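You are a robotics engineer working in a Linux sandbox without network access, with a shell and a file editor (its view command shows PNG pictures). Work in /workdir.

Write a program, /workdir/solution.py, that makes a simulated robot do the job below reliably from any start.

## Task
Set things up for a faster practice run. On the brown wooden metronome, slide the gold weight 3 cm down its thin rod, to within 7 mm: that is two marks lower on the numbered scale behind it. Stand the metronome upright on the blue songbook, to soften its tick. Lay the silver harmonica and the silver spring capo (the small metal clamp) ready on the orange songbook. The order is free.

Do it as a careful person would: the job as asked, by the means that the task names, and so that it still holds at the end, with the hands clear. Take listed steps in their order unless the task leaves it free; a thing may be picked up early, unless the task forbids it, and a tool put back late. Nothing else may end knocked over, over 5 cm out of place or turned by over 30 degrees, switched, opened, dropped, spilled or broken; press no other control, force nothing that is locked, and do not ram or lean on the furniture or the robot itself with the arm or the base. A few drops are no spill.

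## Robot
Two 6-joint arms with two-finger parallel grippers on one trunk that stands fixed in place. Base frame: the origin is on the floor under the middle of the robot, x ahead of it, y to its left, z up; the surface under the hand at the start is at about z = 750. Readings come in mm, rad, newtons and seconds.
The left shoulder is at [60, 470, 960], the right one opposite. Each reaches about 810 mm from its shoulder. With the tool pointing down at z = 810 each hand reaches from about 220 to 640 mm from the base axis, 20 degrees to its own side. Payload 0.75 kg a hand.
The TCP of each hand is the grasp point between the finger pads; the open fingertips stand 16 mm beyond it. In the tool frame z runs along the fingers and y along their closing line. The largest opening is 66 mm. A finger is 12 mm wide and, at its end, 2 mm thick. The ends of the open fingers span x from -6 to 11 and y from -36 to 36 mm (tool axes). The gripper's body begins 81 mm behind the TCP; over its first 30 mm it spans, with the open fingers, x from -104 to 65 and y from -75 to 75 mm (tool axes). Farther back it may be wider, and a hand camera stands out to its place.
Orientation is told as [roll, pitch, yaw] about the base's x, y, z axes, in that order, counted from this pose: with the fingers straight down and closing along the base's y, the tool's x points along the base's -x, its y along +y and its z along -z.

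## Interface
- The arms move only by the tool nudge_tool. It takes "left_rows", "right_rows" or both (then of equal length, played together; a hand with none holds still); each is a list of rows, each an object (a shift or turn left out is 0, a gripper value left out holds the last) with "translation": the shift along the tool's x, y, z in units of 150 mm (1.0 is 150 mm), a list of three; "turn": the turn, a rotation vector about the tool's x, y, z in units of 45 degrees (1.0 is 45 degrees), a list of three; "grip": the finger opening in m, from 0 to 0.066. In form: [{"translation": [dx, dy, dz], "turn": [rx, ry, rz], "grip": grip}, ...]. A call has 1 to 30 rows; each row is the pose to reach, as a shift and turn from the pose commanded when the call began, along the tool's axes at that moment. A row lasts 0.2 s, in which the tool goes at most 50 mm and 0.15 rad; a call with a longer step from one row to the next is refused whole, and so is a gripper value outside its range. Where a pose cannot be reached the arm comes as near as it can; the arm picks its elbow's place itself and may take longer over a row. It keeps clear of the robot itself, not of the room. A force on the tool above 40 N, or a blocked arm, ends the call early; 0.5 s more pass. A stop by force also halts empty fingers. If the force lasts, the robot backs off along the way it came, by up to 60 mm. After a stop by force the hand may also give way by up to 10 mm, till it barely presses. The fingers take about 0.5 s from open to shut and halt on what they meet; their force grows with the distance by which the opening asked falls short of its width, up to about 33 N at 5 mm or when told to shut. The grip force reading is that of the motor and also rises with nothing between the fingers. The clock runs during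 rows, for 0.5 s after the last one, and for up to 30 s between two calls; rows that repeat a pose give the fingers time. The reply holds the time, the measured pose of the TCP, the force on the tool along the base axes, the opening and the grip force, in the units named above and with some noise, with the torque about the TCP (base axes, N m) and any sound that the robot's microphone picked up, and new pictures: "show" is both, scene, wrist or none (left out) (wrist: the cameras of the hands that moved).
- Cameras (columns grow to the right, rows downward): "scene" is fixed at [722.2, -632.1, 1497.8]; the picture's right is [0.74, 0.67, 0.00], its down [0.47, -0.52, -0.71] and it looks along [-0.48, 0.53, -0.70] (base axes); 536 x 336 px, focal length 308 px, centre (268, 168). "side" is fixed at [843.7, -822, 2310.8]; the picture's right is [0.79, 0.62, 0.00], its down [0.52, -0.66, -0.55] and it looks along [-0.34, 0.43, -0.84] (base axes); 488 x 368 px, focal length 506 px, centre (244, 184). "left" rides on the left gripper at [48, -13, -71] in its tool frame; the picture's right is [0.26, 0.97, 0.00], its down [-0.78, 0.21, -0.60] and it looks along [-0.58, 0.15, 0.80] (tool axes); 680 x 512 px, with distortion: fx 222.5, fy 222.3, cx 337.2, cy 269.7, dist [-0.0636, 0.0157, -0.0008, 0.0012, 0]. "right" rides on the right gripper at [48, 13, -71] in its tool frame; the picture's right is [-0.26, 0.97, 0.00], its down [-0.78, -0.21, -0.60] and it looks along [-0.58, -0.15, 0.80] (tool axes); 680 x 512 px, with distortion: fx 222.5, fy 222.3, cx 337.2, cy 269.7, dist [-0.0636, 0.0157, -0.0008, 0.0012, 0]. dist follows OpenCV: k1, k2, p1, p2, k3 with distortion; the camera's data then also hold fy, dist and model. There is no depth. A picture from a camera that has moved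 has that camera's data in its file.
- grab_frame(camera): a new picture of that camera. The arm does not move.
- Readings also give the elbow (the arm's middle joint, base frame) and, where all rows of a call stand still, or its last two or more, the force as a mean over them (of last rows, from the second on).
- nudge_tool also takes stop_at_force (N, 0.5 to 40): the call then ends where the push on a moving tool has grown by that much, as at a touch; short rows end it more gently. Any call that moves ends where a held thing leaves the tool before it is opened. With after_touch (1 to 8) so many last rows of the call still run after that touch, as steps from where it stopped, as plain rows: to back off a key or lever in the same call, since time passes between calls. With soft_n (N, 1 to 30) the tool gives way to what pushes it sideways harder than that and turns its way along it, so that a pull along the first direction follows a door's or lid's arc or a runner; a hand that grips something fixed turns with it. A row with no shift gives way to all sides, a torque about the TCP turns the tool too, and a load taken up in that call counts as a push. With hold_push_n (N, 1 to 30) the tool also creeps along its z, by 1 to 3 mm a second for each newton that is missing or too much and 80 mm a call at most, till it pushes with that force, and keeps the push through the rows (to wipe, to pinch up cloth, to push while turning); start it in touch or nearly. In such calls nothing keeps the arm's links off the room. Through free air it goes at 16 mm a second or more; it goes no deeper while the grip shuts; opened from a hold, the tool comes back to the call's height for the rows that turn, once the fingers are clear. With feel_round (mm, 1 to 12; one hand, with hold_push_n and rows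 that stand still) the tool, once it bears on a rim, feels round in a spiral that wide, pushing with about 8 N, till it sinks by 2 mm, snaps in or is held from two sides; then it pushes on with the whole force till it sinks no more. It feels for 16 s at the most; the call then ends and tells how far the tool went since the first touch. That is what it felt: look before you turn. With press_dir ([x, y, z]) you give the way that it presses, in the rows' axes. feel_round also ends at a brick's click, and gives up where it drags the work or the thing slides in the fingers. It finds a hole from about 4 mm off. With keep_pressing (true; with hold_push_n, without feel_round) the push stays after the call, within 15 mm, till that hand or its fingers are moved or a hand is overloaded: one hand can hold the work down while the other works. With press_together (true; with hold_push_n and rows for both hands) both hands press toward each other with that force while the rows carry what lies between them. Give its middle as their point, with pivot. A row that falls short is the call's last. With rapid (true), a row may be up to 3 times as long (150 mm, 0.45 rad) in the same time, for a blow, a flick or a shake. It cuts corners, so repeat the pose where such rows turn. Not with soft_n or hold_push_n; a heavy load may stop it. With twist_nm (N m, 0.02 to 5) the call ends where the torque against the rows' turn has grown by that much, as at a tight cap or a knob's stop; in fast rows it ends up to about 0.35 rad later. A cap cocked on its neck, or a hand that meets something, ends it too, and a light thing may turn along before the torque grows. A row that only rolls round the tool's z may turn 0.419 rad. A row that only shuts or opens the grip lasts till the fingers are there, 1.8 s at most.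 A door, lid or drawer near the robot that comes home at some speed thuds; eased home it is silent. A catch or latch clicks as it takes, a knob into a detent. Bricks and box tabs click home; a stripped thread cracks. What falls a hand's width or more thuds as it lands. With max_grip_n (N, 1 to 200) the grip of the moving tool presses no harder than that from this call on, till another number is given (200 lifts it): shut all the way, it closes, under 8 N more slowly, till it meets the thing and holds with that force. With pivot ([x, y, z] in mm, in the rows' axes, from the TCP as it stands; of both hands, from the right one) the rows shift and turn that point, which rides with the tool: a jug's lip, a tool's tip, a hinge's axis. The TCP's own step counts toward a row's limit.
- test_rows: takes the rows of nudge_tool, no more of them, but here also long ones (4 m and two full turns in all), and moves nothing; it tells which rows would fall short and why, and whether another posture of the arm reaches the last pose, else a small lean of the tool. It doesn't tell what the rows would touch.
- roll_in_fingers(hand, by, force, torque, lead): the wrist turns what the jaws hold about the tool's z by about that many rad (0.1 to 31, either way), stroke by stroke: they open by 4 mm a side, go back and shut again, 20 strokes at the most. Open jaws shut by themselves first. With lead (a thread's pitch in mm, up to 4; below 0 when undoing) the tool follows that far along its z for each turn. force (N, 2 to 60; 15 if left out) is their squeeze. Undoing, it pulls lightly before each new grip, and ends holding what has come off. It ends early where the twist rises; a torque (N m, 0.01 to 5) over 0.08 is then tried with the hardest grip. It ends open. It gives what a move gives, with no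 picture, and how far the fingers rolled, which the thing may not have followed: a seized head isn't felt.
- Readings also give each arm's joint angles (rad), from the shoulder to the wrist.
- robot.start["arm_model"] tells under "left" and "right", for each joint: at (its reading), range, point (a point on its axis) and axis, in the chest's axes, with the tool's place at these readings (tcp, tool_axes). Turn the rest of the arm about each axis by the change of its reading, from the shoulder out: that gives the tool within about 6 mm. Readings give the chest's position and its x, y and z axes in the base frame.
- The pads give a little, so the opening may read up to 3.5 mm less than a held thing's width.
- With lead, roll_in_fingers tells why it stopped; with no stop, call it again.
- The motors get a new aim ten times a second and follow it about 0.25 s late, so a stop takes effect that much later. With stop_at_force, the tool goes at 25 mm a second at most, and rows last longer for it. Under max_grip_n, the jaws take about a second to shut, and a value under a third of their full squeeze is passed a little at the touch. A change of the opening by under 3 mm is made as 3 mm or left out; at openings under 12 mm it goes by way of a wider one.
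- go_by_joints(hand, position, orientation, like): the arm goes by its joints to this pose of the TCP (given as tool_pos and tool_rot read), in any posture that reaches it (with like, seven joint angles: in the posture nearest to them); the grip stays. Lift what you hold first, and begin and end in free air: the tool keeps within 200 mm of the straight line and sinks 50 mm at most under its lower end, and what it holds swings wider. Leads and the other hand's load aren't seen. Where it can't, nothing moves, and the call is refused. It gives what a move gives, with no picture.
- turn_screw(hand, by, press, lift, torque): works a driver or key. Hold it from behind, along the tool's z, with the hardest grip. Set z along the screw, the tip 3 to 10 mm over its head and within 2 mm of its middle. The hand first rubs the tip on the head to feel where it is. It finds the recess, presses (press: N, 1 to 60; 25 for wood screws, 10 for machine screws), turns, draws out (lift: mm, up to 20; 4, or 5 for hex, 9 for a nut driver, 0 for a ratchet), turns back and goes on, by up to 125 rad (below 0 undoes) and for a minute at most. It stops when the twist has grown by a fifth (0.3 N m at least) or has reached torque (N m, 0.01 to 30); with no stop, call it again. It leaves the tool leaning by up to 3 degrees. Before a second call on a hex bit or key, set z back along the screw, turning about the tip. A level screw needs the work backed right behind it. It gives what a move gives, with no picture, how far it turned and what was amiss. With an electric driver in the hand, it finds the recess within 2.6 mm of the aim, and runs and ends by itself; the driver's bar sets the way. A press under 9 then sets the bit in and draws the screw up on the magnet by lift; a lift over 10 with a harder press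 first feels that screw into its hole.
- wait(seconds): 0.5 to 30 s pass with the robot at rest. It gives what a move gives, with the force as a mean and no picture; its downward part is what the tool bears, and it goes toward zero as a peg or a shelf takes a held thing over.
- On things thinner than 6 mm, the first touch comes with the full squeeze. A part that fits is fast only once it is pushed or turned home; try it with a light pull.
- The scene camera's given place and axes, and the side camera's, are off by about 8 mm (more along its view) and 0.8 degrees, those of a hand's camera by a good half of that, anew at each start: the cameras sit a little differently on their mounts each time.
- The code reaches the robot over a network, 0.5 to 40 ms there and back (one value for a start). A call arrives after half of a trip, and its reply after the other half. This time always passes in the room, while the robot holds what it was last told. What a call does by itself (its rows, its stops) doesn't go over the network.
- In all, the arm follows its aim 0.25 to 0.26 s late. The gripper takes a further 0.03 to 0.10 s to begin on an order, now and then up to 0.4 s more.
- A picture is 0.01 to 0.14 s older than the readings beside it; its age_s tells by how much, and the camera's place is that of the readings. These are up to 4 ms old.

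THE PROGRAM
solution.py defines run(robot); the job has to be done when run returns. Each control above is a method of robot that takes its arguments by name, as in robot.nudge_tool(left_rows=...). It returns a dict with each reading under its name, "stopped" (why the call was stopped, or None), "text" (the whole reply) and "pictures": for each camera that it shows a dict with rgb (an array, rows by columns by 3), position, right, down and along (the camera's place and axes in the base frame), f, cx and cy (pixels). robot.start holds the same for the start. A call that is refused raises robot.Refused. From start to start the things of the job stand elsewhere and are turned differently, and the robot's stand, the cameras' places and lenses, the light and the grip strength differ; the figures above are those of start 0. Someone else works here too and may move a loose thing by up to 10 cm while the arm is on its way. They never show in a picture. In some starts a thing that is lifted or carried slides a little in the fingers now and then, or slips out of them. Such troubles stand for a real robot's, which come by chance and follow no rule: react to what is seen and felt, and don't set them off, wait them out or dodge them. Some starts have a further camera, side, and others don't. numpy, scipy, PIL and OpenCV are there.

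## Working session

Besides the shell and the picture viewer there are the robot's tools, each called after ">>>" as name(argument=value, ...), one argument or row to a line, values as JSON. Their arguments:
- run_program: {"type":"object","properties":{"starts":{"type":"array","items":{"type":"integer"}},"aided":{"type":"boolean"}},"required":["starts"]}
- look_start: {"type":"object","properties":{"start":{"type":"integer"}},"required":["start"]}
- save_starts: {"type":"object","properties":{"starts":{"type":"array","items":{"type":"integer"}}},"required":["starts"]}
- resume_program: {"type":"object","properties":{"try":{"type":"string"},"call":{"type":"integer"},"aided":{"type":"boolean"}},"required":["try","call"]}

Start 0 reads:
time: 0.0
left_tool_pos: [304.0, 182.3, 1095.8]
left_tool_rot: [0.009, 0.009, 0.002]
left_wrist_force: [-0.9, -0.2, 0.6]
left_moment: [-0.04, -0.04, -0.02]
left_grip_width: 65.9
left_gripper_force: 0.0
left_joint angles: [0.866, 0.077, 0.0, 1.356, 0.002, 1.721, 0.867]
left_elbow: [113.0, 406.9, 1255.0]
right_tool_pos: [343.9, -82.2, 997.3]
right_tool_rot: [-0.012, 0.01, 0.0]
right_wrist_force: [0.6, 0.2, 0.2]
right_moment: [0.03, -0.02, 0.01]
right_grip_width: 65.9
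right_gripper_force: 0.1
right_joint angles: [0.939, 0.449, 0.0, 1.147, 0.002, 1.562, 0.937]
right_elbow: [169.0, -321.8, 1204.0]
chest position: [-0.1, -0.2, 960.2]
chest axes: [[1.0, 0.0, 0.0], [0.0, 1.0, 0.0], [0.0, 0.0, 1.0]]
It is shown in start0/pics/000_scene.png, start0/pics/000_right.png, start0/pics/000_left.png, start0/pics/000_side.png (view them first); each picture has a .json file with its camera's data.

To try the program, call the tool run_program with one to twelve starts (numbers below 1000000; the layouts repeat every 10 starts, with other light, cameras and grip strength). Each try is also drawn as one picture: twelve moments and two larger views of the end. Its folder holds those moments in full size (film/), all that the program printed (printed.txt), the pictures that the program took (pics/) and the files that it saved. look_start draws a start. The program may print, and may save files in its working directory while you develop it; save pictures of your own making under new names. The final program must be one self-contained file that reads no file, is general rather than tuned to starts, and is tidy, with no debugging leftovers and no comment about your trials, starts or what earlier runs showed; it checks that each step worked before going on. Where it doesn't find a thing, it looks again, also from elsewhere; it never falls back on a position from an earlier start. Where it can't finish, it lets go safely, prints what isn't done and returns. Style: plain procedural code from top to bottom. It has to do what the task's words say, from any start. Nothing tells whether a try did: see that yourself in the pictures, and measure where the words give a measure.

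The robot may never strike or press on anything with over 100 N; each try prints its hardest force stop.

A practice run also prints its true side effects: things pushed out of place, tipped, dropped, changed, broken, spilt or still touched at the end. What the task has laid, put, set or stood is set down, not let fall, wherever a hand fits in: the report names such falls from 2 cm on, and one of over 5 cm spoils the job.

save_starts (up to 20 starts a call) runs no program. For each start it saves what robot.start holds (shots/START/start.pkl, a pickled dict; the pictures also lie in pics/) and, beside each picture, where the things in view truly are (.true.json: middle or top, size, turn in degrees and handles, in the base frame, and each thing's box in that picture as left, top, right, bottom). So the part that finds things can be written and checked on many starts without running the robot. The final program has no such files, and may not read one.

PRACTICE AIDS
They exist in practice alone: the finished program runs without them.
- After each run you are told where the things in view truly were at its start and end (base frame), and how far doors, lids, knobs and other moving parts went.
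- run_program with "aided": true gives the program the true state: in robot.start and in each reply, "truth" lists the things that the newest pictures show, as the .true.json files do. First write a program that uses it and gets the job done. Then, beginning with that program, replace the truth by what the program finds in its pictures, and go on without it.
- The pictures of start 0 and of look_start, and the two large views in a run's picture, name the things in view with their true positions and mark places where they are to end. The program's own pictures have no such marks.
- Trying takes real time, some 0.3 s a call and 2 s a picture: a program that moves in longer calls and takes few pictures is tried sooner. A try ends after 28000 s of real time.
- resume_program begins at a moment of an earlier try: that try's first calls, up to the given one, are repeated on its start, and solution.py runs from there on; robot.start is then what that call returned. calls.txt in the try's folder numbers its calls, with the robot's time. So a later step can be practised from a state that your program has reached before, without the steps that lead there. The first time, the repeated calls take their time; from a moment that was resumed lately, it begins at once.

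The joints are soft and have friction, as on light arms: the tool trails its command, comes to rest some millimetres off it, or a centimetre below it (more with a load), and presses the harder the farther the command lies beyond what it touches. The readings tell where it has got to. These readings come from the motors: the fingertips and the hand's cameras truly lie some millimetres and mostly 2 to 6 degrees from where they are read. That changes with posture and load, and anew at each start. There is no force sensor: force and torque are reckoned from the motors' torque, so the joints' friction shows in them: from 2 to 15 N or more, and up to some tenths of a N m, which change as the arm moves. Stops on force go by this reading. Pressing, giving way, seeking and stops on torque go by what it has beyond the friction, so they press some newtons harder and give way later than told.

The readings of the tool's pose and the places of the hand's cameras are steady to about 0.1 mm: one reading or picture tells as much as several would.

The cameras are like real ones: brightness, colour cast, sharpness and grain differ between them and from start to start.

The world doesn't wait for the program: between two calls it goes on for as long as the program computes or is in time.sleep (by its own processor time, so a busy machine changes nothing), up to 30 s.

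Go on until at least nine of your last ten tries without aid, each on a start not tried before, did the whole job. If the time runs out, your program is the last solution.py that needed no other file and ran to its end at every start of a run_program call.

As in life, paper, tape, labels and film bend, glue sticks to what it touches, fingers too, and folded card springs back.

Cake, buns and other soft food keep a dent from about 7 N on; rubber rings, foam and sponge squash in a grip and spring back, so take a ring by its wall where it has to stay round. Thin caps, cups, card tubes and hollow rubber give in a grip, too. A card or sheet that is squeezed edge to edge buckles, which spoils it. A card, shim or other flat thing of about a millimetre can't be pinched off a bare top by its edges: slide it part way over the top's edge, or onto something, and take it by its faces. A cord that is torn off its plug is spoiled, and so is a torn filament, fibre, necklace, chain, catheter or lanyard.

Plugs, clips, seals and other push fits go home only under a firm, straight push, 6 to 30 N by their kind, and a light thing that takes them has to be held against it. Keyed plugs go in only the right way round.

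```bash
cd /workdir; ls -laR . | head -50; cat start0/pics/*.json; nproc; free -g; python3 -V; pip list 2>/dev/null
```

```text
.:
total 16
drwxr-xr-x  4 agent agent 4096 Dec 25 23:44 .
drwxr-xr-x 22 root  root  4096 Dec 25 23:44 ..
drwxr-xr-x  2 agent agent 4096 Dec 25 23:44 pics
drwxr-xr-x  3 agent agent 4096 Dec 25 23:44 start0

./pics:
total 8
drwxr-xr-x 2 agent agent 4096 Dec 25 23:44 .
drwxr-xr-x 4 agent agent 4096 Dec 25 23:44 ..

./start0:
total 12
drwxr-xr-x 3 agent agent 4096 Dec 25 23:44 .
drwxr-xr-x 4 agent agent 4096 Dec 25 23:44 ..
drwxr-xr-x 2 agent agent 4096 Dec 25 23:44 pics

./start0/pics:
total 1464
drwxr-xr-x 2 agent agent   4096 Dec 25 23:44 .
drwxr-xr-x 3 agent agent   4096 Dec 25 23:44 ..
-rw-r--r-- 1 agent agent    275 Jan  1  1970 000_left.json
-rw-r--r-- 1 agent agent 386250 Jan  1  1970 000_left.png
-rw-r--r-- 1 agent agent    275 Jan  1  1970 000_right.json
-rw-r--r-- 1 agent agent 483642 Jan  1  1970 000_right.png
-rw-r--r-- 1 agent agent    195 Jan  1  1970 000_scene.json
-rw-r--r-- 1 agent agent 286018 Jan  1  1970 000_scene.png
-rw-r--r-- 1 agent agent    195 Jan  1  1970 000_side.json
-rw-r--r-- 1 agent agent 308057 Jan  1  1970 000_side.png
{"position": [256.8, 170.0, 1168.3], "right": [-0.2571, 0.9664, 0.0097], "down": [0.7813, 0.2018, 0.5907], "along": [0.5688, 0.1594, -0.8069], "f": 222.5, "cx": 337.2, "cy": 269.7, "fy": 222.3, "dist": [-0.0636, 0.0157, -0.0008, 0.0012, 0], "model": "radial", "age_s": 0.023}{"position": [296.7, -67.8, 1068.7], "right": [0.2552, 0.9668, -0.015], "down": [0.7819, -0.1973, 0.5913], "along": [0.5688, -0.1626, -0.8063], "f": 222.5, "cx": 337.2, "cy": 269.7, "fy": 222.3, "dist": [-0.0636, 0.0157, -0.0008, 0.0012, 0], "model": "radial", "age_s": 0.05}{"position": [722.2, -632.1, 1497.8], "right": [0.7426,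 0.6698, 0.0], "down": [0.4689, -0.5199, -0.714], "along": [-0.4782, 0.5302, -0.7002], "f": 308.5, "cx": 268.0, "cy": 168.0, "age_s": 0.023}{"position": [843.7, -822.0, 2310.8], "right": [0.7852, 0.6193, 0.0], "down": [0.5184, -0.6572, -0.5471], "along": [-0.3388, 0.4296, -0.8371], "f": 505.5, "cx": 244.0, "cy": 184.0, "age_s": 0.05}2
               total        used        free      shared  buff/cache   available
Mem:               3           0           3           0           0           3
Swap:              0           0           0
Python 3.13.15
```

View /workdir/start0/pics/000_scene.png

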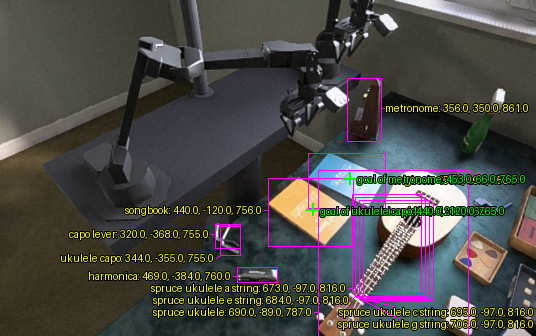

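View /workdir/start0/pics/000_right.png

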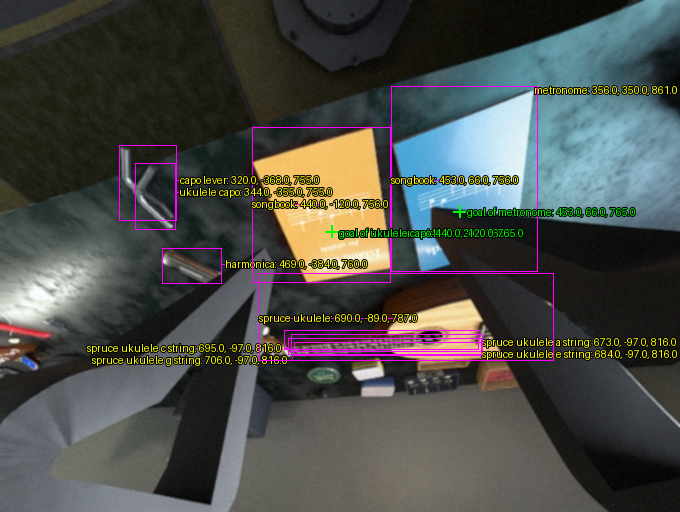

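View /workdir/start0/pics/000_left.png

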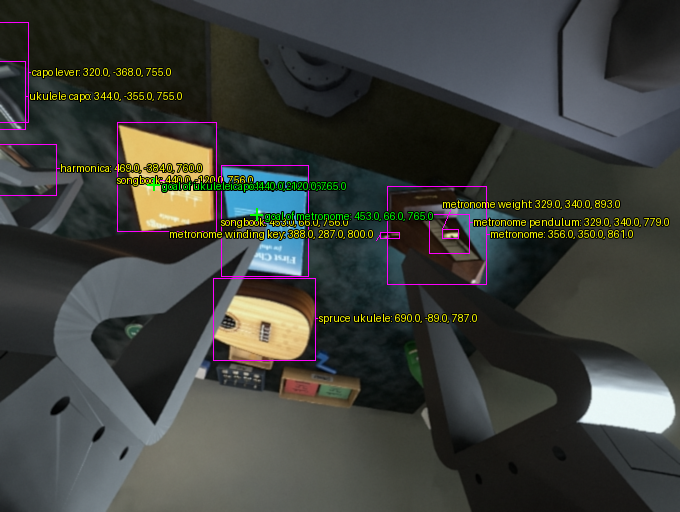

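View /workdir/start0/pics/000_side.png

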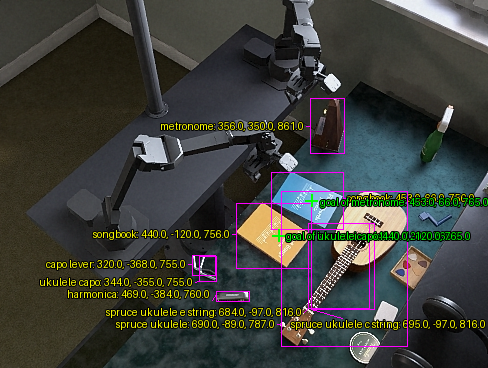

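>>> save_starts(
  starts=[0,1,2,3,4,5,6,7,8,9,10,11,12,13,14,15,16,17,18,19],
)

```text
shots/0: start.pkl, pics/000_scene.true.json, pics/000_right.true.json, pics/000_left.true.json, pics/000_side.true.json
shots/1: start.pkl, pics/000_scene.true.json, pics/000_right.true.json, pics/000_left.true.json, pics/000_side.true.json
shots/2: start.pkl, pics/000_scene.true.json, pics/000_right.true.json, pics/000_left.true.json, pics/000_side.true.json
shots/3: start.pkl, pics/000_scene.true.json, pics/000_right.true.json, pics/000_left.true.json, pics/000_side.true.json
shots/4: start.pkl, pics/000_scene.true.json, pics/000_right.true.json, pics/000_left.true.json, pics/000_side.true.json
shots/5: start.pkl, pics/000_scene.true.json, pics/000_right.true.json, pics/000_left.true.json, pics/000_side.true.json
shots/6: start.pkl, pics/000_scene.true.json, pics/000_right.true.json, pics/000_left.true.json, pics/000_side.true.json
shots/7: start.pkl, pics/000_scene.true.json, pics/000_right.true.json, pics/000_left.true.json, pics/000_side.true.json
shots/8: start.pkl, pics/000_scene.true.json, pics/000_right.true.json, pics/000_left.true.json, pics/000_side.true.json
shots/9: start.pkl, pics/000_scene.true.json, pics/000_right.true.json, pics/000_left.true.json, pics/000_side.true.json
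shots/10: start.pkl, pics/000_scene.true.json, pics/000_right.true.json, pics/000_left.true.json, pics/000_side.true.json
shots/11: start.pkl, pics/000_scene.true.json, pics/000_right.true.json, pics/000_left.true.json, pics/000_side.true.json
shots/12: start.pkl, pics/000_scene.true.json, pics/000_right.true.json, pics/000_left.true.json, pics/000_side.true.json
shots/13: start.pkl, pics/000_scene.true.json, pics/000_right.true.json, pics/000_left.true.json, pics/000_side.true.json
shots/14: start.pkl, pics/000_scene.true.json, pics/000_right.true.json, pics/000_left.true.json, pics/000_side.true.json
shots/15: start.pkl, pics/000_scene.true.json, pics/000_right.true.json, pics/000_left.true.json, pics/000_side.true.json
shots/16: start.pkl, pics/000_scene.true.json, pics/000_right.true.json, pics/000_left.true.json, pics/000_side.true.json
shots/17: start.pkl, pics/000_scene.true.json, pics/000_right.true.json, pics/000_left.true.json, pics/000_side.true.json
shots/18: start.pkl, pics/000_scene.true.json, pics/000_right.true.json, pics/000_left.true.json, pics/000_side.true.json
shots/19: start.pkl, pics/000_scene.true.json, pics/000_right.true.json, pics/000_left.true.json, pics/000_side.true.json
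```

```bash
cd /workdir; ls shots/0 shots/0/pics; cat shots/0/pics/000_scene.true.json; echo; cat shots/0/pics/000_left.true.json; python3 -c "
import pickle
s=pickle.load(open('shots/0/start.pkl','rb'))
for k,v in s.items():
    if k=='pictures':
        for c,p in v.items(): print(c,{a:(b if a!='rgb' else b.shape) for a,b in p.items()})
    else: print(k,repr(v))
"; python3 -c "
import numpy,scipy,cv2,PIL;print(numpy.__version__,scipy.__version__,cv2.__version__,PIL.__version__)"; python3 -c "import matplotlib"; python3 -c "import sklearn"; python3 -c "import torch"; which gcc g++ cc
```

```text
shots/0:
pics
start.pkl

shots/0/pics:
000_left.json
000_left.png
000_left.true.json
000_right.json
000_right.png
000_right.true.json
000_scene.json
000_scene.png
000_scene.true.json
000_side.json
000_side.png
000_side.true.json
{"time_s": 0.0, "things": [{"name": "harmonica", "centre": [469.0, -384.0, 760.0], "size": [102.0, 28.0, 21.0], "yaw": 39.0, "tilt": 0, "foot_top_z": [750.0, 771.0], "box": [237, 267, 277, 282]}, {"name": "songbook", "centre": [440.0, -120.0, 756.0], "size": [150.0, 210.0, 12.0], "yaw": -90.0, "tilt": 0, "foot_top_z": [750.0, 762.0], "box": [268, 178, 353, 246]}, {"name": "metronome weight", "centre": [329.0, 340.0, 893.0], "moves": "slides", "axis": [0.0, 0.0, 1.0], "now": -0.0, "shut_open": [-45.0, 15.0]}, {"name": "metronome", "centre": [356.0, 350.0, 861.0], "size": [116.0, 112.0, 222.0], "yaw": -69.0, "tilt": 0, "foot_top_z": [750.0, 972.0], "box": [347, 78, 381, 141]}, {"name": "songbook", "centre": [453.0, 66.0, 756.0], "size": [150.0, 210.0, 12.0], "yaw": -83.0, "tilt": 0, "foot_top_z": [750.0, 762.0], "box": [308, 153, 385, 208]}, {"name": "ukulele capo", "centre": [344.0, -355.0, 755.0], "size": [76.0, 67.0, 14.0], "yaw": -165.0, "tilt": 0,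 "foot_top_z": [748.0, 762.0], "box": [220, 226, 240, 255]}, {"name": "metronome winding key", "centre": [388.0, 287.0, 800.0], "handles": [[389.0, 285.0, 800.0]], "moves": "turns", "axis": [-0.35, 0.94, 0.0], "pivot": [379.0, 312.0, 800.0], "now": 0.0, "shut_open": [0.0, 2880.0]}, {"name": "metronome pendulum", "centre": [329.0, 340.0, 779.0], "handles": [[329.0, 340.0, 940.0]], "moves": "turns", "axis": [0.94, 0.35, 0.0], "pivot": [329.0, 340.0, 795.0], "now": 0.0, "shut_open": [-32.0, 32.0]}, {"name": "spruce ukulele a string", "centre": [673.0, -97.0, 816.0], "moves": "slides", "axis": [-1.0, 0.0, 0.0], "now": 0.0, "shut_open": [0.0, 3.0], "box": [352, 194, 421, 293]}, {"name": "capo lever", "centre": [320.0, -368.0, 755.0], "moves": "turns", "axis": [0.0, 0.0, -1.0], "pivot": [326.0, -376.0, 755.0], "now": 0.0, "shut_open": [0.0, -24.0], "box": [215, 224, 240, 248]}, {"name": "spruce ukulele e string", "centre": [684.0, -97.0, 816.0], "moves": "slides", "axis": [-1.0, 0.0, 0.0], "now": 0.0, "shut_open": [0.0, 3.0], "box": [355, 197, 425, 296]}, {"name": "spruce ukulele c string", "centre": [695.0, -97.0, 816.0], "moves": "slides", "axis": [-1.0, 0.0, 0.0], "now": 0.0, "shut_open": [0.0, 3.0], "box": [359, 200, 429, 298]}, {"name": "spruce ukulele g string", "centre": [706.0, -97.0, 816.0], "moves": "slides", "axis": [-1.0, 0.0, 0.0], "now": 0.0, "shut_open": [0.0, 3.0], "box": [363, 203, 433, 300]}, {"name": "spruce ukulele", "centre": [690.0, -89.0, 787.0], "size": [200.0, 597.0, 73.0], "yaw": 180.0, "tilt": 0, "foot_top_z": [750.0, 823.0], "box": [318, 170, 468, 336]}]}
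{"time_s": 0.0, "things": [{"name": "harmonica", "centre": [469.0, -384.0, 760.0], "size": [102.0, 28.0, 21.0], "yaw": 39.0, "tilt": 0, "foot_top_z": [750.0, 771.0], "box": [-12, 144, 56, 195]}, {"name": "songbook", "centre": [440.0, -120.0, 756.0], "size": [150.0, 210.0, 12.0], "yaw": -90.0, "tilt": 0, "foot_top_z": [750.0, 762.0], "box": [117, 122, 216, 231]}, {"name": "metronome weight", "centre": [329.0, 340.0, 893.0], "moves": "slides", "axis": [0.0, 0.0, 1.0], "now": -0.0, "shut_open": [-45.0, 15.0], "box": [442, 229, 458, 238]}, {"name": "metronome", "centre": [356.0, 350.0, 861.0], "size": [116.0, 112.0, 222.0], "yaw": -69.0, "tilt": 0, "foot_top_z": [750.0, 972.0], "box": [387, 186, 486, 284]}, {"name": "songbook", "centre": [453.0, 66.0, 756.0], "size": [150.0, 210.0, 12.0], "yaw": -83.0, "tilt": 0, "foot_top_z": [750.0, 762.0], "box": [221, 165, 308, 276]}, {"name": "ukulele capo", "centre": [344.0, -355.0, 755.0], "size": [76.0, 67.0, 14.0], "yaw": -165.0, "tilt": 0, "foot_top_z": [748.0, 762.0], "box": [-26, 61, 25, 129]}, {"name": "metronome winding key", "centre": [388.0, 287.0, 800.0], "handles": [[389.0, 285.0, 800.0]], "moves": "turns", "axis": [-0.35, 0.94, 0.0], "pivot": [379.0, 312.0, 800.0], "now": 0.0, "shut_open": [0.0, 2880.0], "box": [380, 232, 399, 238]}, {"name": "metronome pendulum", "centre": [329.0, 340.0, 779.0], "handles": [[329.0, 340.0, 940.0]], "moves": "turns", "axis": [0.94, 0.35, 0.0], "pivot": [329.0, 340.0, 795.0], "now": 0.0, "shut_open": [-32.0, 32.0], "box": [429, 214, 469, 253]}, {"name": "spruce ukulele a string", "centre": [673.0, -97.0, 816.0], "moves": "slides", "axis": [-1.0, 0.0, 0.0], "now": 0.0, "shut_open": [0.0, 3.0]}, {"name": "capo lever", "centre": [320.0, -368.0, 755.0], "moves": "turns", "axis": [0.0, 0.0, -1.0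], "pivot": [326.0, -376.0, 755.0], "now": 0.0, "shut_open": [0.0, -24.0], "box": [-48, 22, 28, 122]}, {"name": "spruce ukulele e string", "centre": [684.0, -97.0, 816.0], "moves": "slides", "axis": [-1.0, 0.0, 0.0], "now": 0.0, "shut_open": [0.0, 3.0]}, {"name": "spruce ukulele c string", "centre": [695.0, -97.0, 816.0], "moves": "slides", "axis": [-1.0, 0.0, 0.0], "now": 0.0, "shut_open": [0.0, 3.0]}, {"name": "spruce ukulele g string", "centre": [706.0, -97.0, 816.0], "moves": "slides", "axis": [-1.0, 0.0, 0.0], "now": 0.0, "shut_open": [0.0, 3.0]}, {"name": "spruce ukulele", "centre": [690.0, -89.0, 787.0], "size": [200.0, 597.0, 73.0], "yaw": 180.0, "tilt": 0, "foot_top_z": [750.0, 823.0], "box": [213, 278, 315, 360]}]}stopped None
text 'time: 0.0\nleft_tool_pos: [304.0, 182.3, 1095.8]\nleft_tool_rot: [0.009, 0.009, 0.002]\nleft_wrist_force: [-0.9, -0.2, 0.6]\nleft_moment: [-0.04, -0.04, -0.02]\nleft_grip_width: 65.9\nleft_gripper_force: 0.0\nleft_joint angles: [0.866, 0.077, 0.0, 1.356, 0.002, 1.721, 0.867]\nleft_elbow: [113.0, 406.9, 1255.0]\nright_tool_pos: [343.9, -82.2, 997.3]\nright_tool_rot: [-0.012, 0.01, 0.0]\nright_wrist_force: [0.6, 0.2, 0.2]\nright_moment: [0.03, -0.02, 0.01]\nright_grip_width: 65.9\nright_gripper_force: 0.1\nright_joint angles: [0.939, 0.449, 0.0, 1.147, 0.002, 1.562, 0.937]\nright_elbow: [169.0, -321.8, 1204.0]\nchest position: [-0.1, -0.2, 960.2]\nchest axes: [[1.0, 0.0, 0.0], [0.0, 1.0, 0.0], [0.0, 0.0, 1.0]]'
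time 0.0
left_tool_pos [304.0, 182.3, 1095.8]
left_tool_rot [0.009, 0.009, 0.002]
left_wrist_force [-0.9, -0.2, 0.6]
left_moment [-0.04, -0.04, -0.02]
left_grip_width 65.9
left_gripper_force 0.0
left_joint angles [0.866, 0.077, 0.0, 1.356, 0.002, 1.721, 0.867]
left_elbow [113.0, 406.9, 1255.0]
right_tool_pos [343.9, -82.2, 997.3]
right_tool_rot [-0.012, 0.01, 0.0]
right_wrist_force [0.6, 0.2, 0.2]
right_moment [0.03, -0.02, 0.01]
right_grip_width 65.9
right_gripper_force 0.1
right_joint angles [0.939, 0.449, 0.0, 1.147, 0.002, 1.562, 0.937]
right_elbow [169.0, -321.8, 1204.0]
chest position [-0.1, -0.2, 960.2]
chest axes [[1.0, 0.0, 0.0], [0.0, 1.0, 0.0], [0.0, 0.0, 1.0]]
scene {'position': array([ 722.2, -632.1, 1497.8]), 'right': array([0.7426, 0.6698, 0.    ]), 'down': array([ 0.4689, -0.5199, -0.714 ]), 'along': array([-0.4782,  0.5302, -0.7002]), 'f': 308.5, 'cx': 268.0, 'cy': 168.0, 'age_s': 0.023, 'rgb': (336, 536, 3)}
right {'position': array([ 296.7,  -67.8, 1068.7]), 'right': array([ 0.2552,  0.9668, -0.015 ]), 'down': array([ 0.7819, -0.1973,  0.5913]), 'along': array([ 0.5688, -0.1626, -0.8063]), 'f': 222.5, 'cx': 337.2, 'cy': 269.7, 'fy': 222.3, 'dist': array([-0.0636,  0.0157, -0.0008,  0.0012,  0.    ]), 'model': 'radial', 'age_s': 0.05, 'rgb': (512, 680, 3)}
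left {'position': array([ 256.8,  170. , 1168.3]), 'right': array([-0.2571,  0.9664,  0.0097]), 'down': array([0.7813, 0.2018, 0.5907]), 'along': array([ 0.5688,  0.1594, -0.8069]), 'f': 222.5, 'cx': 337.2, 'cy': 269.7, 'fy': 222.3, 'dist': array([-0.0636,  0.0157, -0.0008,  0.0012,  0.    ]), 'model': 'radial', 'age_s': 0.023, 'rgb': (512, 680, 3)}
side {'position': array([ 843.7, -822. , 2310.8]), 'right': array([0.7852, 0.6193, 0.    ]), 'down': array([ 0.5184, -0.6572, -0.5471]), 'along': array([-0.3388,  0.4296, -0.8371]), 'f': 505.5, 'cx': 244.0, 'cy': 184.0, 'age_s': 0.05, 'rgb': (368, 488, 3)}
arm_model {'left': {'at': [0.86621, 0.07732, 0.0, 1.35595, 0.00227, 1.72107, 0.86691], 'range': [[-3.05433, 3.05433], [-1.81514, 1.22173], [0.0, 0.0], [0.03491, 3.10669], [-3.05433, 3.05433], [-1.8326, 2.19911], [-3.05433, 3.05433]], 'point': [[60.0, 470.0, -48.0], [60.0, 470.0, 0.0], [60.0, 470.0, 0.0], [113.5, 407.1, 294.5], [241.8, 256.2, 321.9], [305.9, 180.7, 335.6], [304.9, 181.5, 230.9]], 'axis': [[0.0, 0.0, -1.0], [0.7619, 0.6477, 0.0], [0.0, 0.0, 0.0], [0.7619, 0.6477, 0.0], [-0.6415, 0.7547, -0.1371], [0.7621, 0.6474, -0.0023], [0.0101, -0.0083, 0.9999]], 'slides': [False, False, False, False, False, False, False], 'tcp': [304.0, 182.3, 135.9], 'tool_axes': [[-1.0, -0.0011, 0.0093], [-0.001, 1.0, 0.0083], [-0.0093, 0.0083, -0.9999]]}, 'right': {'at': [0.93881, 0.44907, 0.0, 1.14651, 0.00122, 1.5619, 0.93724], 'range': [[-3.05433, 3.05433], [-1.81514, 1.22173], [0.0, 0.0], [0.03491, 3.10669], [-3.05433, 3.05433], [-1.8326, 2.19911], [-3.05433, 3.05433]], 'point': [[60.0, -470.0, -48.1], [60.0, -470.0, 0.0], [60.0, -470.0, 0.0], [168.6, -321.6, 244.4], [286.8, -160.3, 239.4], [345.8, -79.7, 237.0], [344.7, -80.9, 132.2]], 'axis': [[0.0, 0.0, 1.0], [-0.8068, 0.5908,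 0.0], [0.0, 0.0, 0.0], [-0.8068, 0.5908, 0.0], [0.5906, 0.8066, -0.0248], [-0.8068, 0.5908, 0.0013], [-0.0104, -0.012, -0.9999]], 'slides': [False, False, False, False, False, False, False], 'tcp': [343.8, -82.1, 37.2], 'tool_axes': [[-1.0, -0.0006, 0.0096], [-0.0008, 0.9999, -0.012], [-0.0096, -0.012, -0.9999]]}}
2.3.5 1.16.1 4.12.0 12.3.0Traceback (most recent call last):
  File "<string>", line 1, in <module>
    import matplotlib
ModuleNotFoundError: No module named 'matplotlib'
Traceback (most recent call last):
  File "<string>", line 1, in <module>
    import sklearn
ModuleNotFoundError: No module named 'sklearn'
Traceback (most recent call last):
  File "<string>", line 1, in <module>
    import torch
ModuleNotFoundError: No module named 'torch'
which: no gcc in (/usr/local/sbin:/usr/local/bin:/usr/sbin:/usr/bin:/sbin:/bin)
which: no g++ in (/usr/local/sbin:/usr/local/bin:/usr/sbin:/usr/bin:/sbin:/bin)
which: no cc in (/usr/local/sbin:/usr/local/bin:/usr/sbin:/usr/bin:/sbin:/bin)
```

```bash
cd /workdir; mkdir -p dev view; cat > dev/summ.py <<'E'
import json,pickle,glob,sys
for s in range(20):
    st=pickle.load(open(f'shots/{s}/start.pkl','rb'))
    T={}
    for f in glob.glob(f'shots/{s}/pics/*.true.json'):
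        for t in json.load(open(f))['things']:
            T[(t['name'],tuple(t['centre']))]=t
    print('==',s,list(st['pictures']),st['left_tool_pos'],st['right_tool_pos'],st['chest position'], st['pictures']['scene']['position'], st['pictures']['scene']['f'],st['pictures']['scene']['rgb'].shape, st['pictures']['left']['f'])
    for k,t in sorted(T.items()):
        if 'string' in k[0] or 'key' in k[0]: continue
        if s<10 or k[0]=='metronome': print('   ',t['name'],t['centre'],t.get('size'),t.get('yaw'),t.get('tilt'),t.get('now'),t.get('shut_open') or '')
E
python3 dev/summ.py
```

```text
== 0 ['scene', 'right', 'left', 'side'] [304.0, 182.3, 1095.8] [343.9, -82.2, 997.3] [-0.1, -0.2, 960.2] [ 722.2 -632.1 1497.8] 308.5 (336, 536, 3) 222.5
    capo lever [320.0, -368.0, 755.0] None None None 0.0 [0.0, -24.0]
    harmonica [469.0, -384.0, 760.0] [102.0, 28.0, 21.0] 39.0 0 None 
    metronome [356.0, 350.0, 861.0] [116.0, 112.0, 222.0] -69.0 0 None 
    metronome pendulum [329.0, 340.0, 779.0] None None None 0.0 [-32.0, 32.0]
    metronome weight [329.0, 340.0, 893.0] None None None -0.0 [-45.0, 15.0]
    songbook [440.0, -120.0, 756.0] [150.0, 210.0, 12.0] -90.0 0 None 
    songbook [453.0, 66.0, 756.0] [150.0, 210.0, 12.0] -83.0 0 None 
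    spruce ukulele [690.0, -89.0, 787.0] [200.0, 597.0, 73.0] 180.0 0 None 
    ukulele capo [344.0, -355.0, 755.0] [76.0, 67.0, 14.0] -165.0 0 None 
== 1 ['scene', 'right', 'left', 'side'] [276.8, 85.5, 1067.7] [367.2, -200.0, 998.8] [-0.1, 0.0, 960.1] [ 316.3  666.4 1394.6] 461.6 (336, 536, 3) 222.5
    capo lever [370.0, -398.0, 755.0] None None None 0.0 [0.0, -24.0]
    harmonica [471.0, -329.0, 760.0] [102.0, 28.0, 21.0] 64.0 0 None 
    metronome [386.0, 251.0, 861.0] [116.0, 112.0, 222.0] -81.0 0 None 
    metronome pendulum [357.0, 247.0, 779.0] None None None -0.0 [-32.0, 32.0]
    metronome weight [357.0, 247.0, 893.0] None None None -0.0 [-45.0, 15.0]
    songbook [403.0, -155.0, 756.0] [150.0, 210.0, 12.0] 94.0 0 None 
    songbook [450.0, 80.0, 756.0] [150.0, 210.0, 12.0] -90.0 0 None 
    spruce ukulele [690.0, -89.0, 787.0] [200.0, 597.0, 73.0] 180.0 0 None 
    ukulele capo [353.0, -376.0, 755.0] [76.0, 67.0, 14.0] -65.0 0 None 
== 2 ['scene', 'right', 'left', 'side'] [411.0, 282.6, 1035.8] [343.0, -87.3, 997.5] [-0.0, -0.0, 960.0] [ 940.6 -280.  1548. ] 354.8 (336, 536, 3) 222.5
    capo lever [372.0, -253.0, 755.0] None None None 0.0 [0.0, -24.0]
    harmonica [543.0, -265.0, 760.0] [102.0, 28.0, 21.0] -127.0 0 None 
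    instrument cleaner spray trigger [744.0, 560.0, 930.0] None None None -0.0 [0.0, 20.0]
    metronome [457.0, 391.0, 861.0] [116.0, 112.0, 222.0] 99.0 0 None 
    songbook [455.0, -120.0, 756.0] [150.0, 210.0, 12.0] 87.0 0 None 
    songbook [502.0, 129.0, 756.0] [150.0, 210.0, 12.0] 101.0 0 None 
    ukulele capo [384.0, -279.0, 755.0] [76.0, 67.0, 14.0] 101.0 0 None 
== 3 ['scene', 'right', 'left', 'side'] [323.7, 143.5, 1056.6] [371.8, -191.9, 998.6] [0.2, -0.2, 960.0] [ 672.8  452.  1565.7] 409.8 (336, 536, 3) 222.5
    capo lever [314.0, -398.0, 755.0] None None None 0.0 [0.0, -24.0]
    harmonica [395.0, -390.0, 760.0] [102.0, 28.0, 21.0] 94.0 0 None 
    metronome [330.0, 299.0, 861.0] [116.0, 112.0, 222.0] 106.0 0 None 
    metronome pendulum [358.0, 307.0, 779.0] None None None -0.0 [-32.0, 32.0]
    metronome weight [358.0, 307.0, 893.0] None None None -0.0 [-45.0, 15.0]
    songbook [356.0, -142.0, 756.0] [150.0, 210.0, 12.0] -99.0 0 None 
    songbook [384.0, 42.0, 756.0] [150.0, 210.0, 12.0] -91.0 0 None 
    spruce ukulele [640.0, -139.0, 787.0] [200.0, 597.0, 73.0] 180.0 0 None 
    ukulele capo [304.0, -424.0, 755.0] [76.0, 67.0, 14.0] 54.0 0 None 
== 4 ['scene', 'right', 'left', 'side'] [367.2, 199.6, 998.8] [321.0, -149.5, 1028.8] [0.1, -0.0, 959.8] [  -85.2 -1006.1  2166.9] 461.6 (336, 536, 3) 222.5
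    capo lever [287.0, -356.0, 755.0] None None None 0.0 [0.0, -24.0]
    harmonica [450.0, -316.0, 760.0] [102.0, 28.0, 21.0] 41.0 0 None 
    metronome [363.0, 262.0, 861.0] [116.0, 112.0, 222.0] -85.0 0 None 
    metronome pendulum [334.0, 259.0, 779.0] None None None -0.0 [-32.0, 32.0]
    metronome weight [334.0, 259.0, 893.0] None None None -0.0 [-45.0, 15.0]
    songbook [331.0, 77.0, 756.0] [150.0, 210.0, 12.0] 87.0 0 None 
    songbook [404.0, -139.0, 756.0] [150.0, 210.0, 12.0] 91.0 0 None 
    spruce ukulele [640.0, -89.0, 787.0] [200.0, 597.0, 73.0] 180.0 0 None 
    ukulele capo [307.0, -337.0, 755.0] [76.0, 67.0, 14.0] -150.0 0 None 
== 5 ['scene', 'right', 'left', 'side'] [421.7, 342.3, 1027.6] [287.9, -37.0, 1047.9] [0.1, -0.1, 960.1] [ 551.1 -718.3 1401.4] 312.1 (336, 536, 3) 222.5
    capo lever [435.0, -228.0, 755.0] None None None 0.0 [0.0, -24.0]
    harmonica [448.0, -348.0, 760.0] [102.0, 28.0, 21.0] -160.0 0 None 
    instrument cleaner spray [700.0, 580.0, 862.0] [99.0, 52.0, 225.0] -78.0 0 None 
    metronome [506.0, 409.0, 861.0] [116.0, 112.0, 222.0] -88.0 0 None 
    metronome pendulum [477.0, 408.0, 779.0] None None None -0.0 [-32.0, 32.0]
    metronome weight [477.0, 408.0, 893.0] None None None -0.0 [-45.0, 15.0]
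    songbook [390.0, -76.0, 756.0] [150.0, 210.0, 12.0] -105.0 0 None 
    songbook [406.0, 114.0, 756.0] [150.0, 210.0, 12.0] 90.0 0 None 
    ukulele capo [417.0, -249.0, 755.0] [76.0, 67.0, 14.0] 37.0 0 None 
== 6 ['scene', 'right', 'left', 'side'] [333.4, 120.5, 1048.3] [327.2, -135.0, 1046.5] [-0.0, 0.0, 959.9] [ 628.  -618.7 1547. ] 321.6 (336, 536, 3) 222.5
    capo lever [353.0, -398.0, 755.0] None None None 0.0 [0.0, -24.0]
    harmonica [474.0, -321.0, 760.0] [102.0, 28.0, 21.0] -60.0 0 None 
    metronome [475.0, 277.0, 861.0] [116.0, 112.0, 222.0] -90.0 0 None 
    songbook [355.0, -156.0, 756.0] [150.0, 210.0, 12.0] -95.0 0 None 
    songbook [411.0, 63.0, 756.0] [150.0, 210.0, 12.0] 98.0 0 None 
    spruce ukulele [640.0, -139.0, 787.0] [200.0, 597.0, 73.0] 180.0 0 None 
    ukulele capo [336.0, -420.0, 755.0] [76.0, 67.0, 14.0] 39.0 0 None 
== 7 ['scene', 'right', 'left', 'side'] [322.0, 146.5, 1060.0] [278.4, -81.9, 1071.4] [-0.2, -0.0, 960.2] [ 519.6  508.4 1607.9] 358.7 (336, 536, 3) 222.5
    capo lever [357.0, -296.0, 755.0] None None None 0.0 [0.0, -24.0]
    harmonica [364.0, -372.0, 760.0] [102.0, 28.0, 21.0] 38.0 0 None 
    metronome [451.0, 299.0, 861.0] [116.0, 112.0, 222.0] -121.0 0 None 
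    metronome pendulum [427.0, 314.0, 779.0] None None None -0.0 [-32.0, 32.0]
    metronome weight [426.0, 314.0, 893.0] None None None -0.0 [-45.0, 15.0]
    songbook [397.0, 87.0, 756.0] [150.0, 210.0, 12.0] 115.0 0 None 
    songbook [440.0, -120.0, 756.0] [150.0, 210.0, 12.0] -90.0 0 None 
    ukulele capo [346.0, -270.0, 755.0] [76.0, 67.0, 14.0] -80.0 0 None 
== 8 ['scene', 'right', 'left', 'side'] [360.2, 213.0, 1057.8] [342.8, -87.4, 997.2] [0.1, -0.1, 960.0] [ 186.9  720.9 1484.5] 416.3 (336, 536, 3) 222.5
    capo lever [334.0, -307.0, 755.0] None None None 0.0 [0.0, -24.0]
    harmonica [445.0, -248.0, 760.0] [102.0, 28.0, 21.0] 112.0 0 None 
    metronome [355.0, 366.0, 861.0] [116.0, 112.0, 222.0] -91.0 0 None 
    metronome pendulum [326.0, 367.0, 779.0] None None None -0.0 [-32.0, 32.0]
    metronome weight [326.0, 367.0, 893.0] None None None -0.0 [-45.0, 15.0]
    songbook [351.0, -100.0, 756.0] [150.0, 210.0, 12.0] 88.0 0 None 
    songbook [352.0, 108.0, 756.0] [150.0, 210.0, 12.0] -80.0 0 None 
    spruce ukulele [640.0, -39.0, 787.0] [200.0, 597.0, 73.0] 180.0 0 None 
    ukulele capo [321.0, -281.0, 755.0] [76.0, 67.0, 14.0] -78.0 0 None 
== 9 ['scene', 'right', 'left', 'side'] [353.7, 223.3, 1020.6] [328.6, -132.4, 999.1] [0.0, 0.1, 959.9] [ 508.2  770.8 1882.7] 461.6 (336, 536, 3) 222.5
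    capo lever [343.0, -382.0, 755.0] None None None 0.0 [0.0, -24.0]
    harmonica [401.0, -328.0, 760.0] [102.0, 28.0, 21.0] 89.0 0 None 
    metronome [397.0, 328.0, 861.0] [116.0, 112.0, 222.0] -106.0 0 None 
    metronome pendulum [369.0, 336.0, 779.0] None None None -0.0 [-32.0, 32.0]
    metronome weight [369.0, 336.0, 893.0] None None None -0.0 [-45.0, 15.0]
    songbook [464.0, 69.0, 756.0] [150.0, 210.0, 12.0] -83.0 0 None 
    songbook [466.0, -142.0, 756.0] [150.0, 210.0, 12.0] 4.0 0 None 
    spruce ukulele [690.0, -89.0, 787.0] [200.0, 597.0, 73.0] 180.0 0 None 
    ukulele capo [331.0, -356.0, 755.0] [76.0, 67.0, 14.0] -77.0 0 None 
== 10 ['scene', 'right', 'left', 'side'] [260.4, 127.8, 1074.6] [330.2, -127.2, 1029.3] [0.1, -0.1, 959.9] [ 845.6 -601.2 1425.9] 338.0 (336, 536, 3) 222.5
    metronome [356.0, 350.0, 861.0] [116.0, 112.0, 222.0] -69.0 0 None 
== 11 ['scene', 'right', 'left', 'side'] [321.2, 149.0, 1044.3] [373.6, -188.2, 998.4] [0.0, 0.1, 960.1] [ 650.5 -877.5 1752.6] 443.8 (336, 536, 3) 222.5
    metronome [386.0, 251.0, 861.0] [116.0, 112.0, 222.0] -81.0 0 None 
== 12 ['scene', 'right', 'left', 'side'] [336.8, 249.3, 1084.1] [280.5, -75.0, 1063.9] [0.1, -0.1, 960.1] [ 726.  -537.1 1509.1] 312.1 (336, 536, 3) 222.5
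    metronome [457.0, 391.0, 861.0] [116.0, 112.0, 222.0] 99.0 0 None 
== 13 ['scene', 'right', 'left', 'side'] [334.9, 115.0, 1022.9] [335.6, -112.3, 998.1] [0.0, 0.1, 960.1] [ 832.8   52.2 1632.2] 447.0 (336, 536, 3) 222.5
    metronome [330.0, 299.0, 861.0] [116.0, 112.0, 222.0] 106.0 0 None 
== 14 ['scene', 'right', 'left', 'side'] [325.6, 138.2, 998.6] [373.5, -187.5, 1025.7] [0.0, 0.1, 959.9] [ 582.6 -617.5 1494.8] 309.5 (336, 536, 3) 222.5
    metronome [363.0, 262.0, 861.0] [116.0, 112.0, 222.0] -85.0 0 None 
== 15 ['scene', 'right', 'left', 'side'] [326.4, 262.0, 1082.7] [345.1, -79.2, 996.9] [-0.1, -0.0, 959.9] [ 721.7 -348.3 1673.4] 356.4 (336, 536, 3) 222.5
    metronome [506.0, 409.0, 861.0] [116.0, 112.0, 222.0] -88.0 0 None 
== 16 ['scene', 'right', 'left', 'side'] [319.2, 154.1, 1064.1] [377.7, -179.0, 998.3] [-0.0, 0.1, 960.1] [-223.7  490.8 1368.2] 461.6 (336, 536, 3) 222.5
    metronome [475.0, 277.0, 861.0] [116.0, 112.0, 222.0] -90.0 0 None 
== 17 ['scene', 'right', 'left', 'side'] [357.9, 215.7, 1046.5] [333.2, -119.5, 1048.5] [0.0, -0.1, 960.2] [ 418.   489.4 1642.9] 323.1 (336, 536, 3) 222.5
    metronome [451.0, 299.0, 861.0] [116.0, 112.0, 222.0] -121.0 0 None 
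== 18 ['scene', 'right', 'left', 'side'] [434.7, 335.1, 1047.8] [350.7, -46.6, 996.8] [0.1, 0.0, 960.0] [-266.3  508.4 1439.2] 461.6 (336, 536, 3) 222.5
    metronome [355.0, 366.0, 861.0] [116.0, 112.0, 222.0] -91.0 0 None 
== 19 ['scene', 'right', 'left', 'side'] [368.8, 198.2, 1028.0] [282.1, -67.8, 1055.6] [0.1, 0.2, 960.0] [ 314.1 -975.  1693.3] 461.3 (336, 536, 3) 222.5
    metronome [397.0, 328.0, 861.0] [116.0, 112.0, 222.0] -106.0 0 None 
```

```bash
cd /workdir; cat > dev/mont.py <<'E'
import pickle,numpy as np,cv2,sys
def mont(ims,cols):
    h=max(i.shape[0] for i in ims);w=max(i.shape[1] for i in ims)
    rows=(len(ims)+cols-1)//cols
    M=np.zeros((rows*h,cols*w,3),np.uint8)
    for k,i in enumerate(ims):
        M[(k//cols)*h:(k//cols)*h+i.shape[0],(k%cols)*w:(k%cols)*w+i.shape[1]]=i
    return M
if __name__=='__main__':
  for cam in ['scene','left','right']:
    ims=[]
    for s in range(12):
        st=pickle.load(open(f'shots/{s}/start.pkl','rb'))
        im=st['pictures'][cam]['rgb'][...,::-1].copy()
        cv2.putText(im,str(s),(5,20),0,0.7,(0,255,255),2)
        ims.append(im)
    cv2.imwrite(f'view/m_{cam}.png',mont(ims,3))
E
python3 dev/mont.py
```

```text
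(no output)
```

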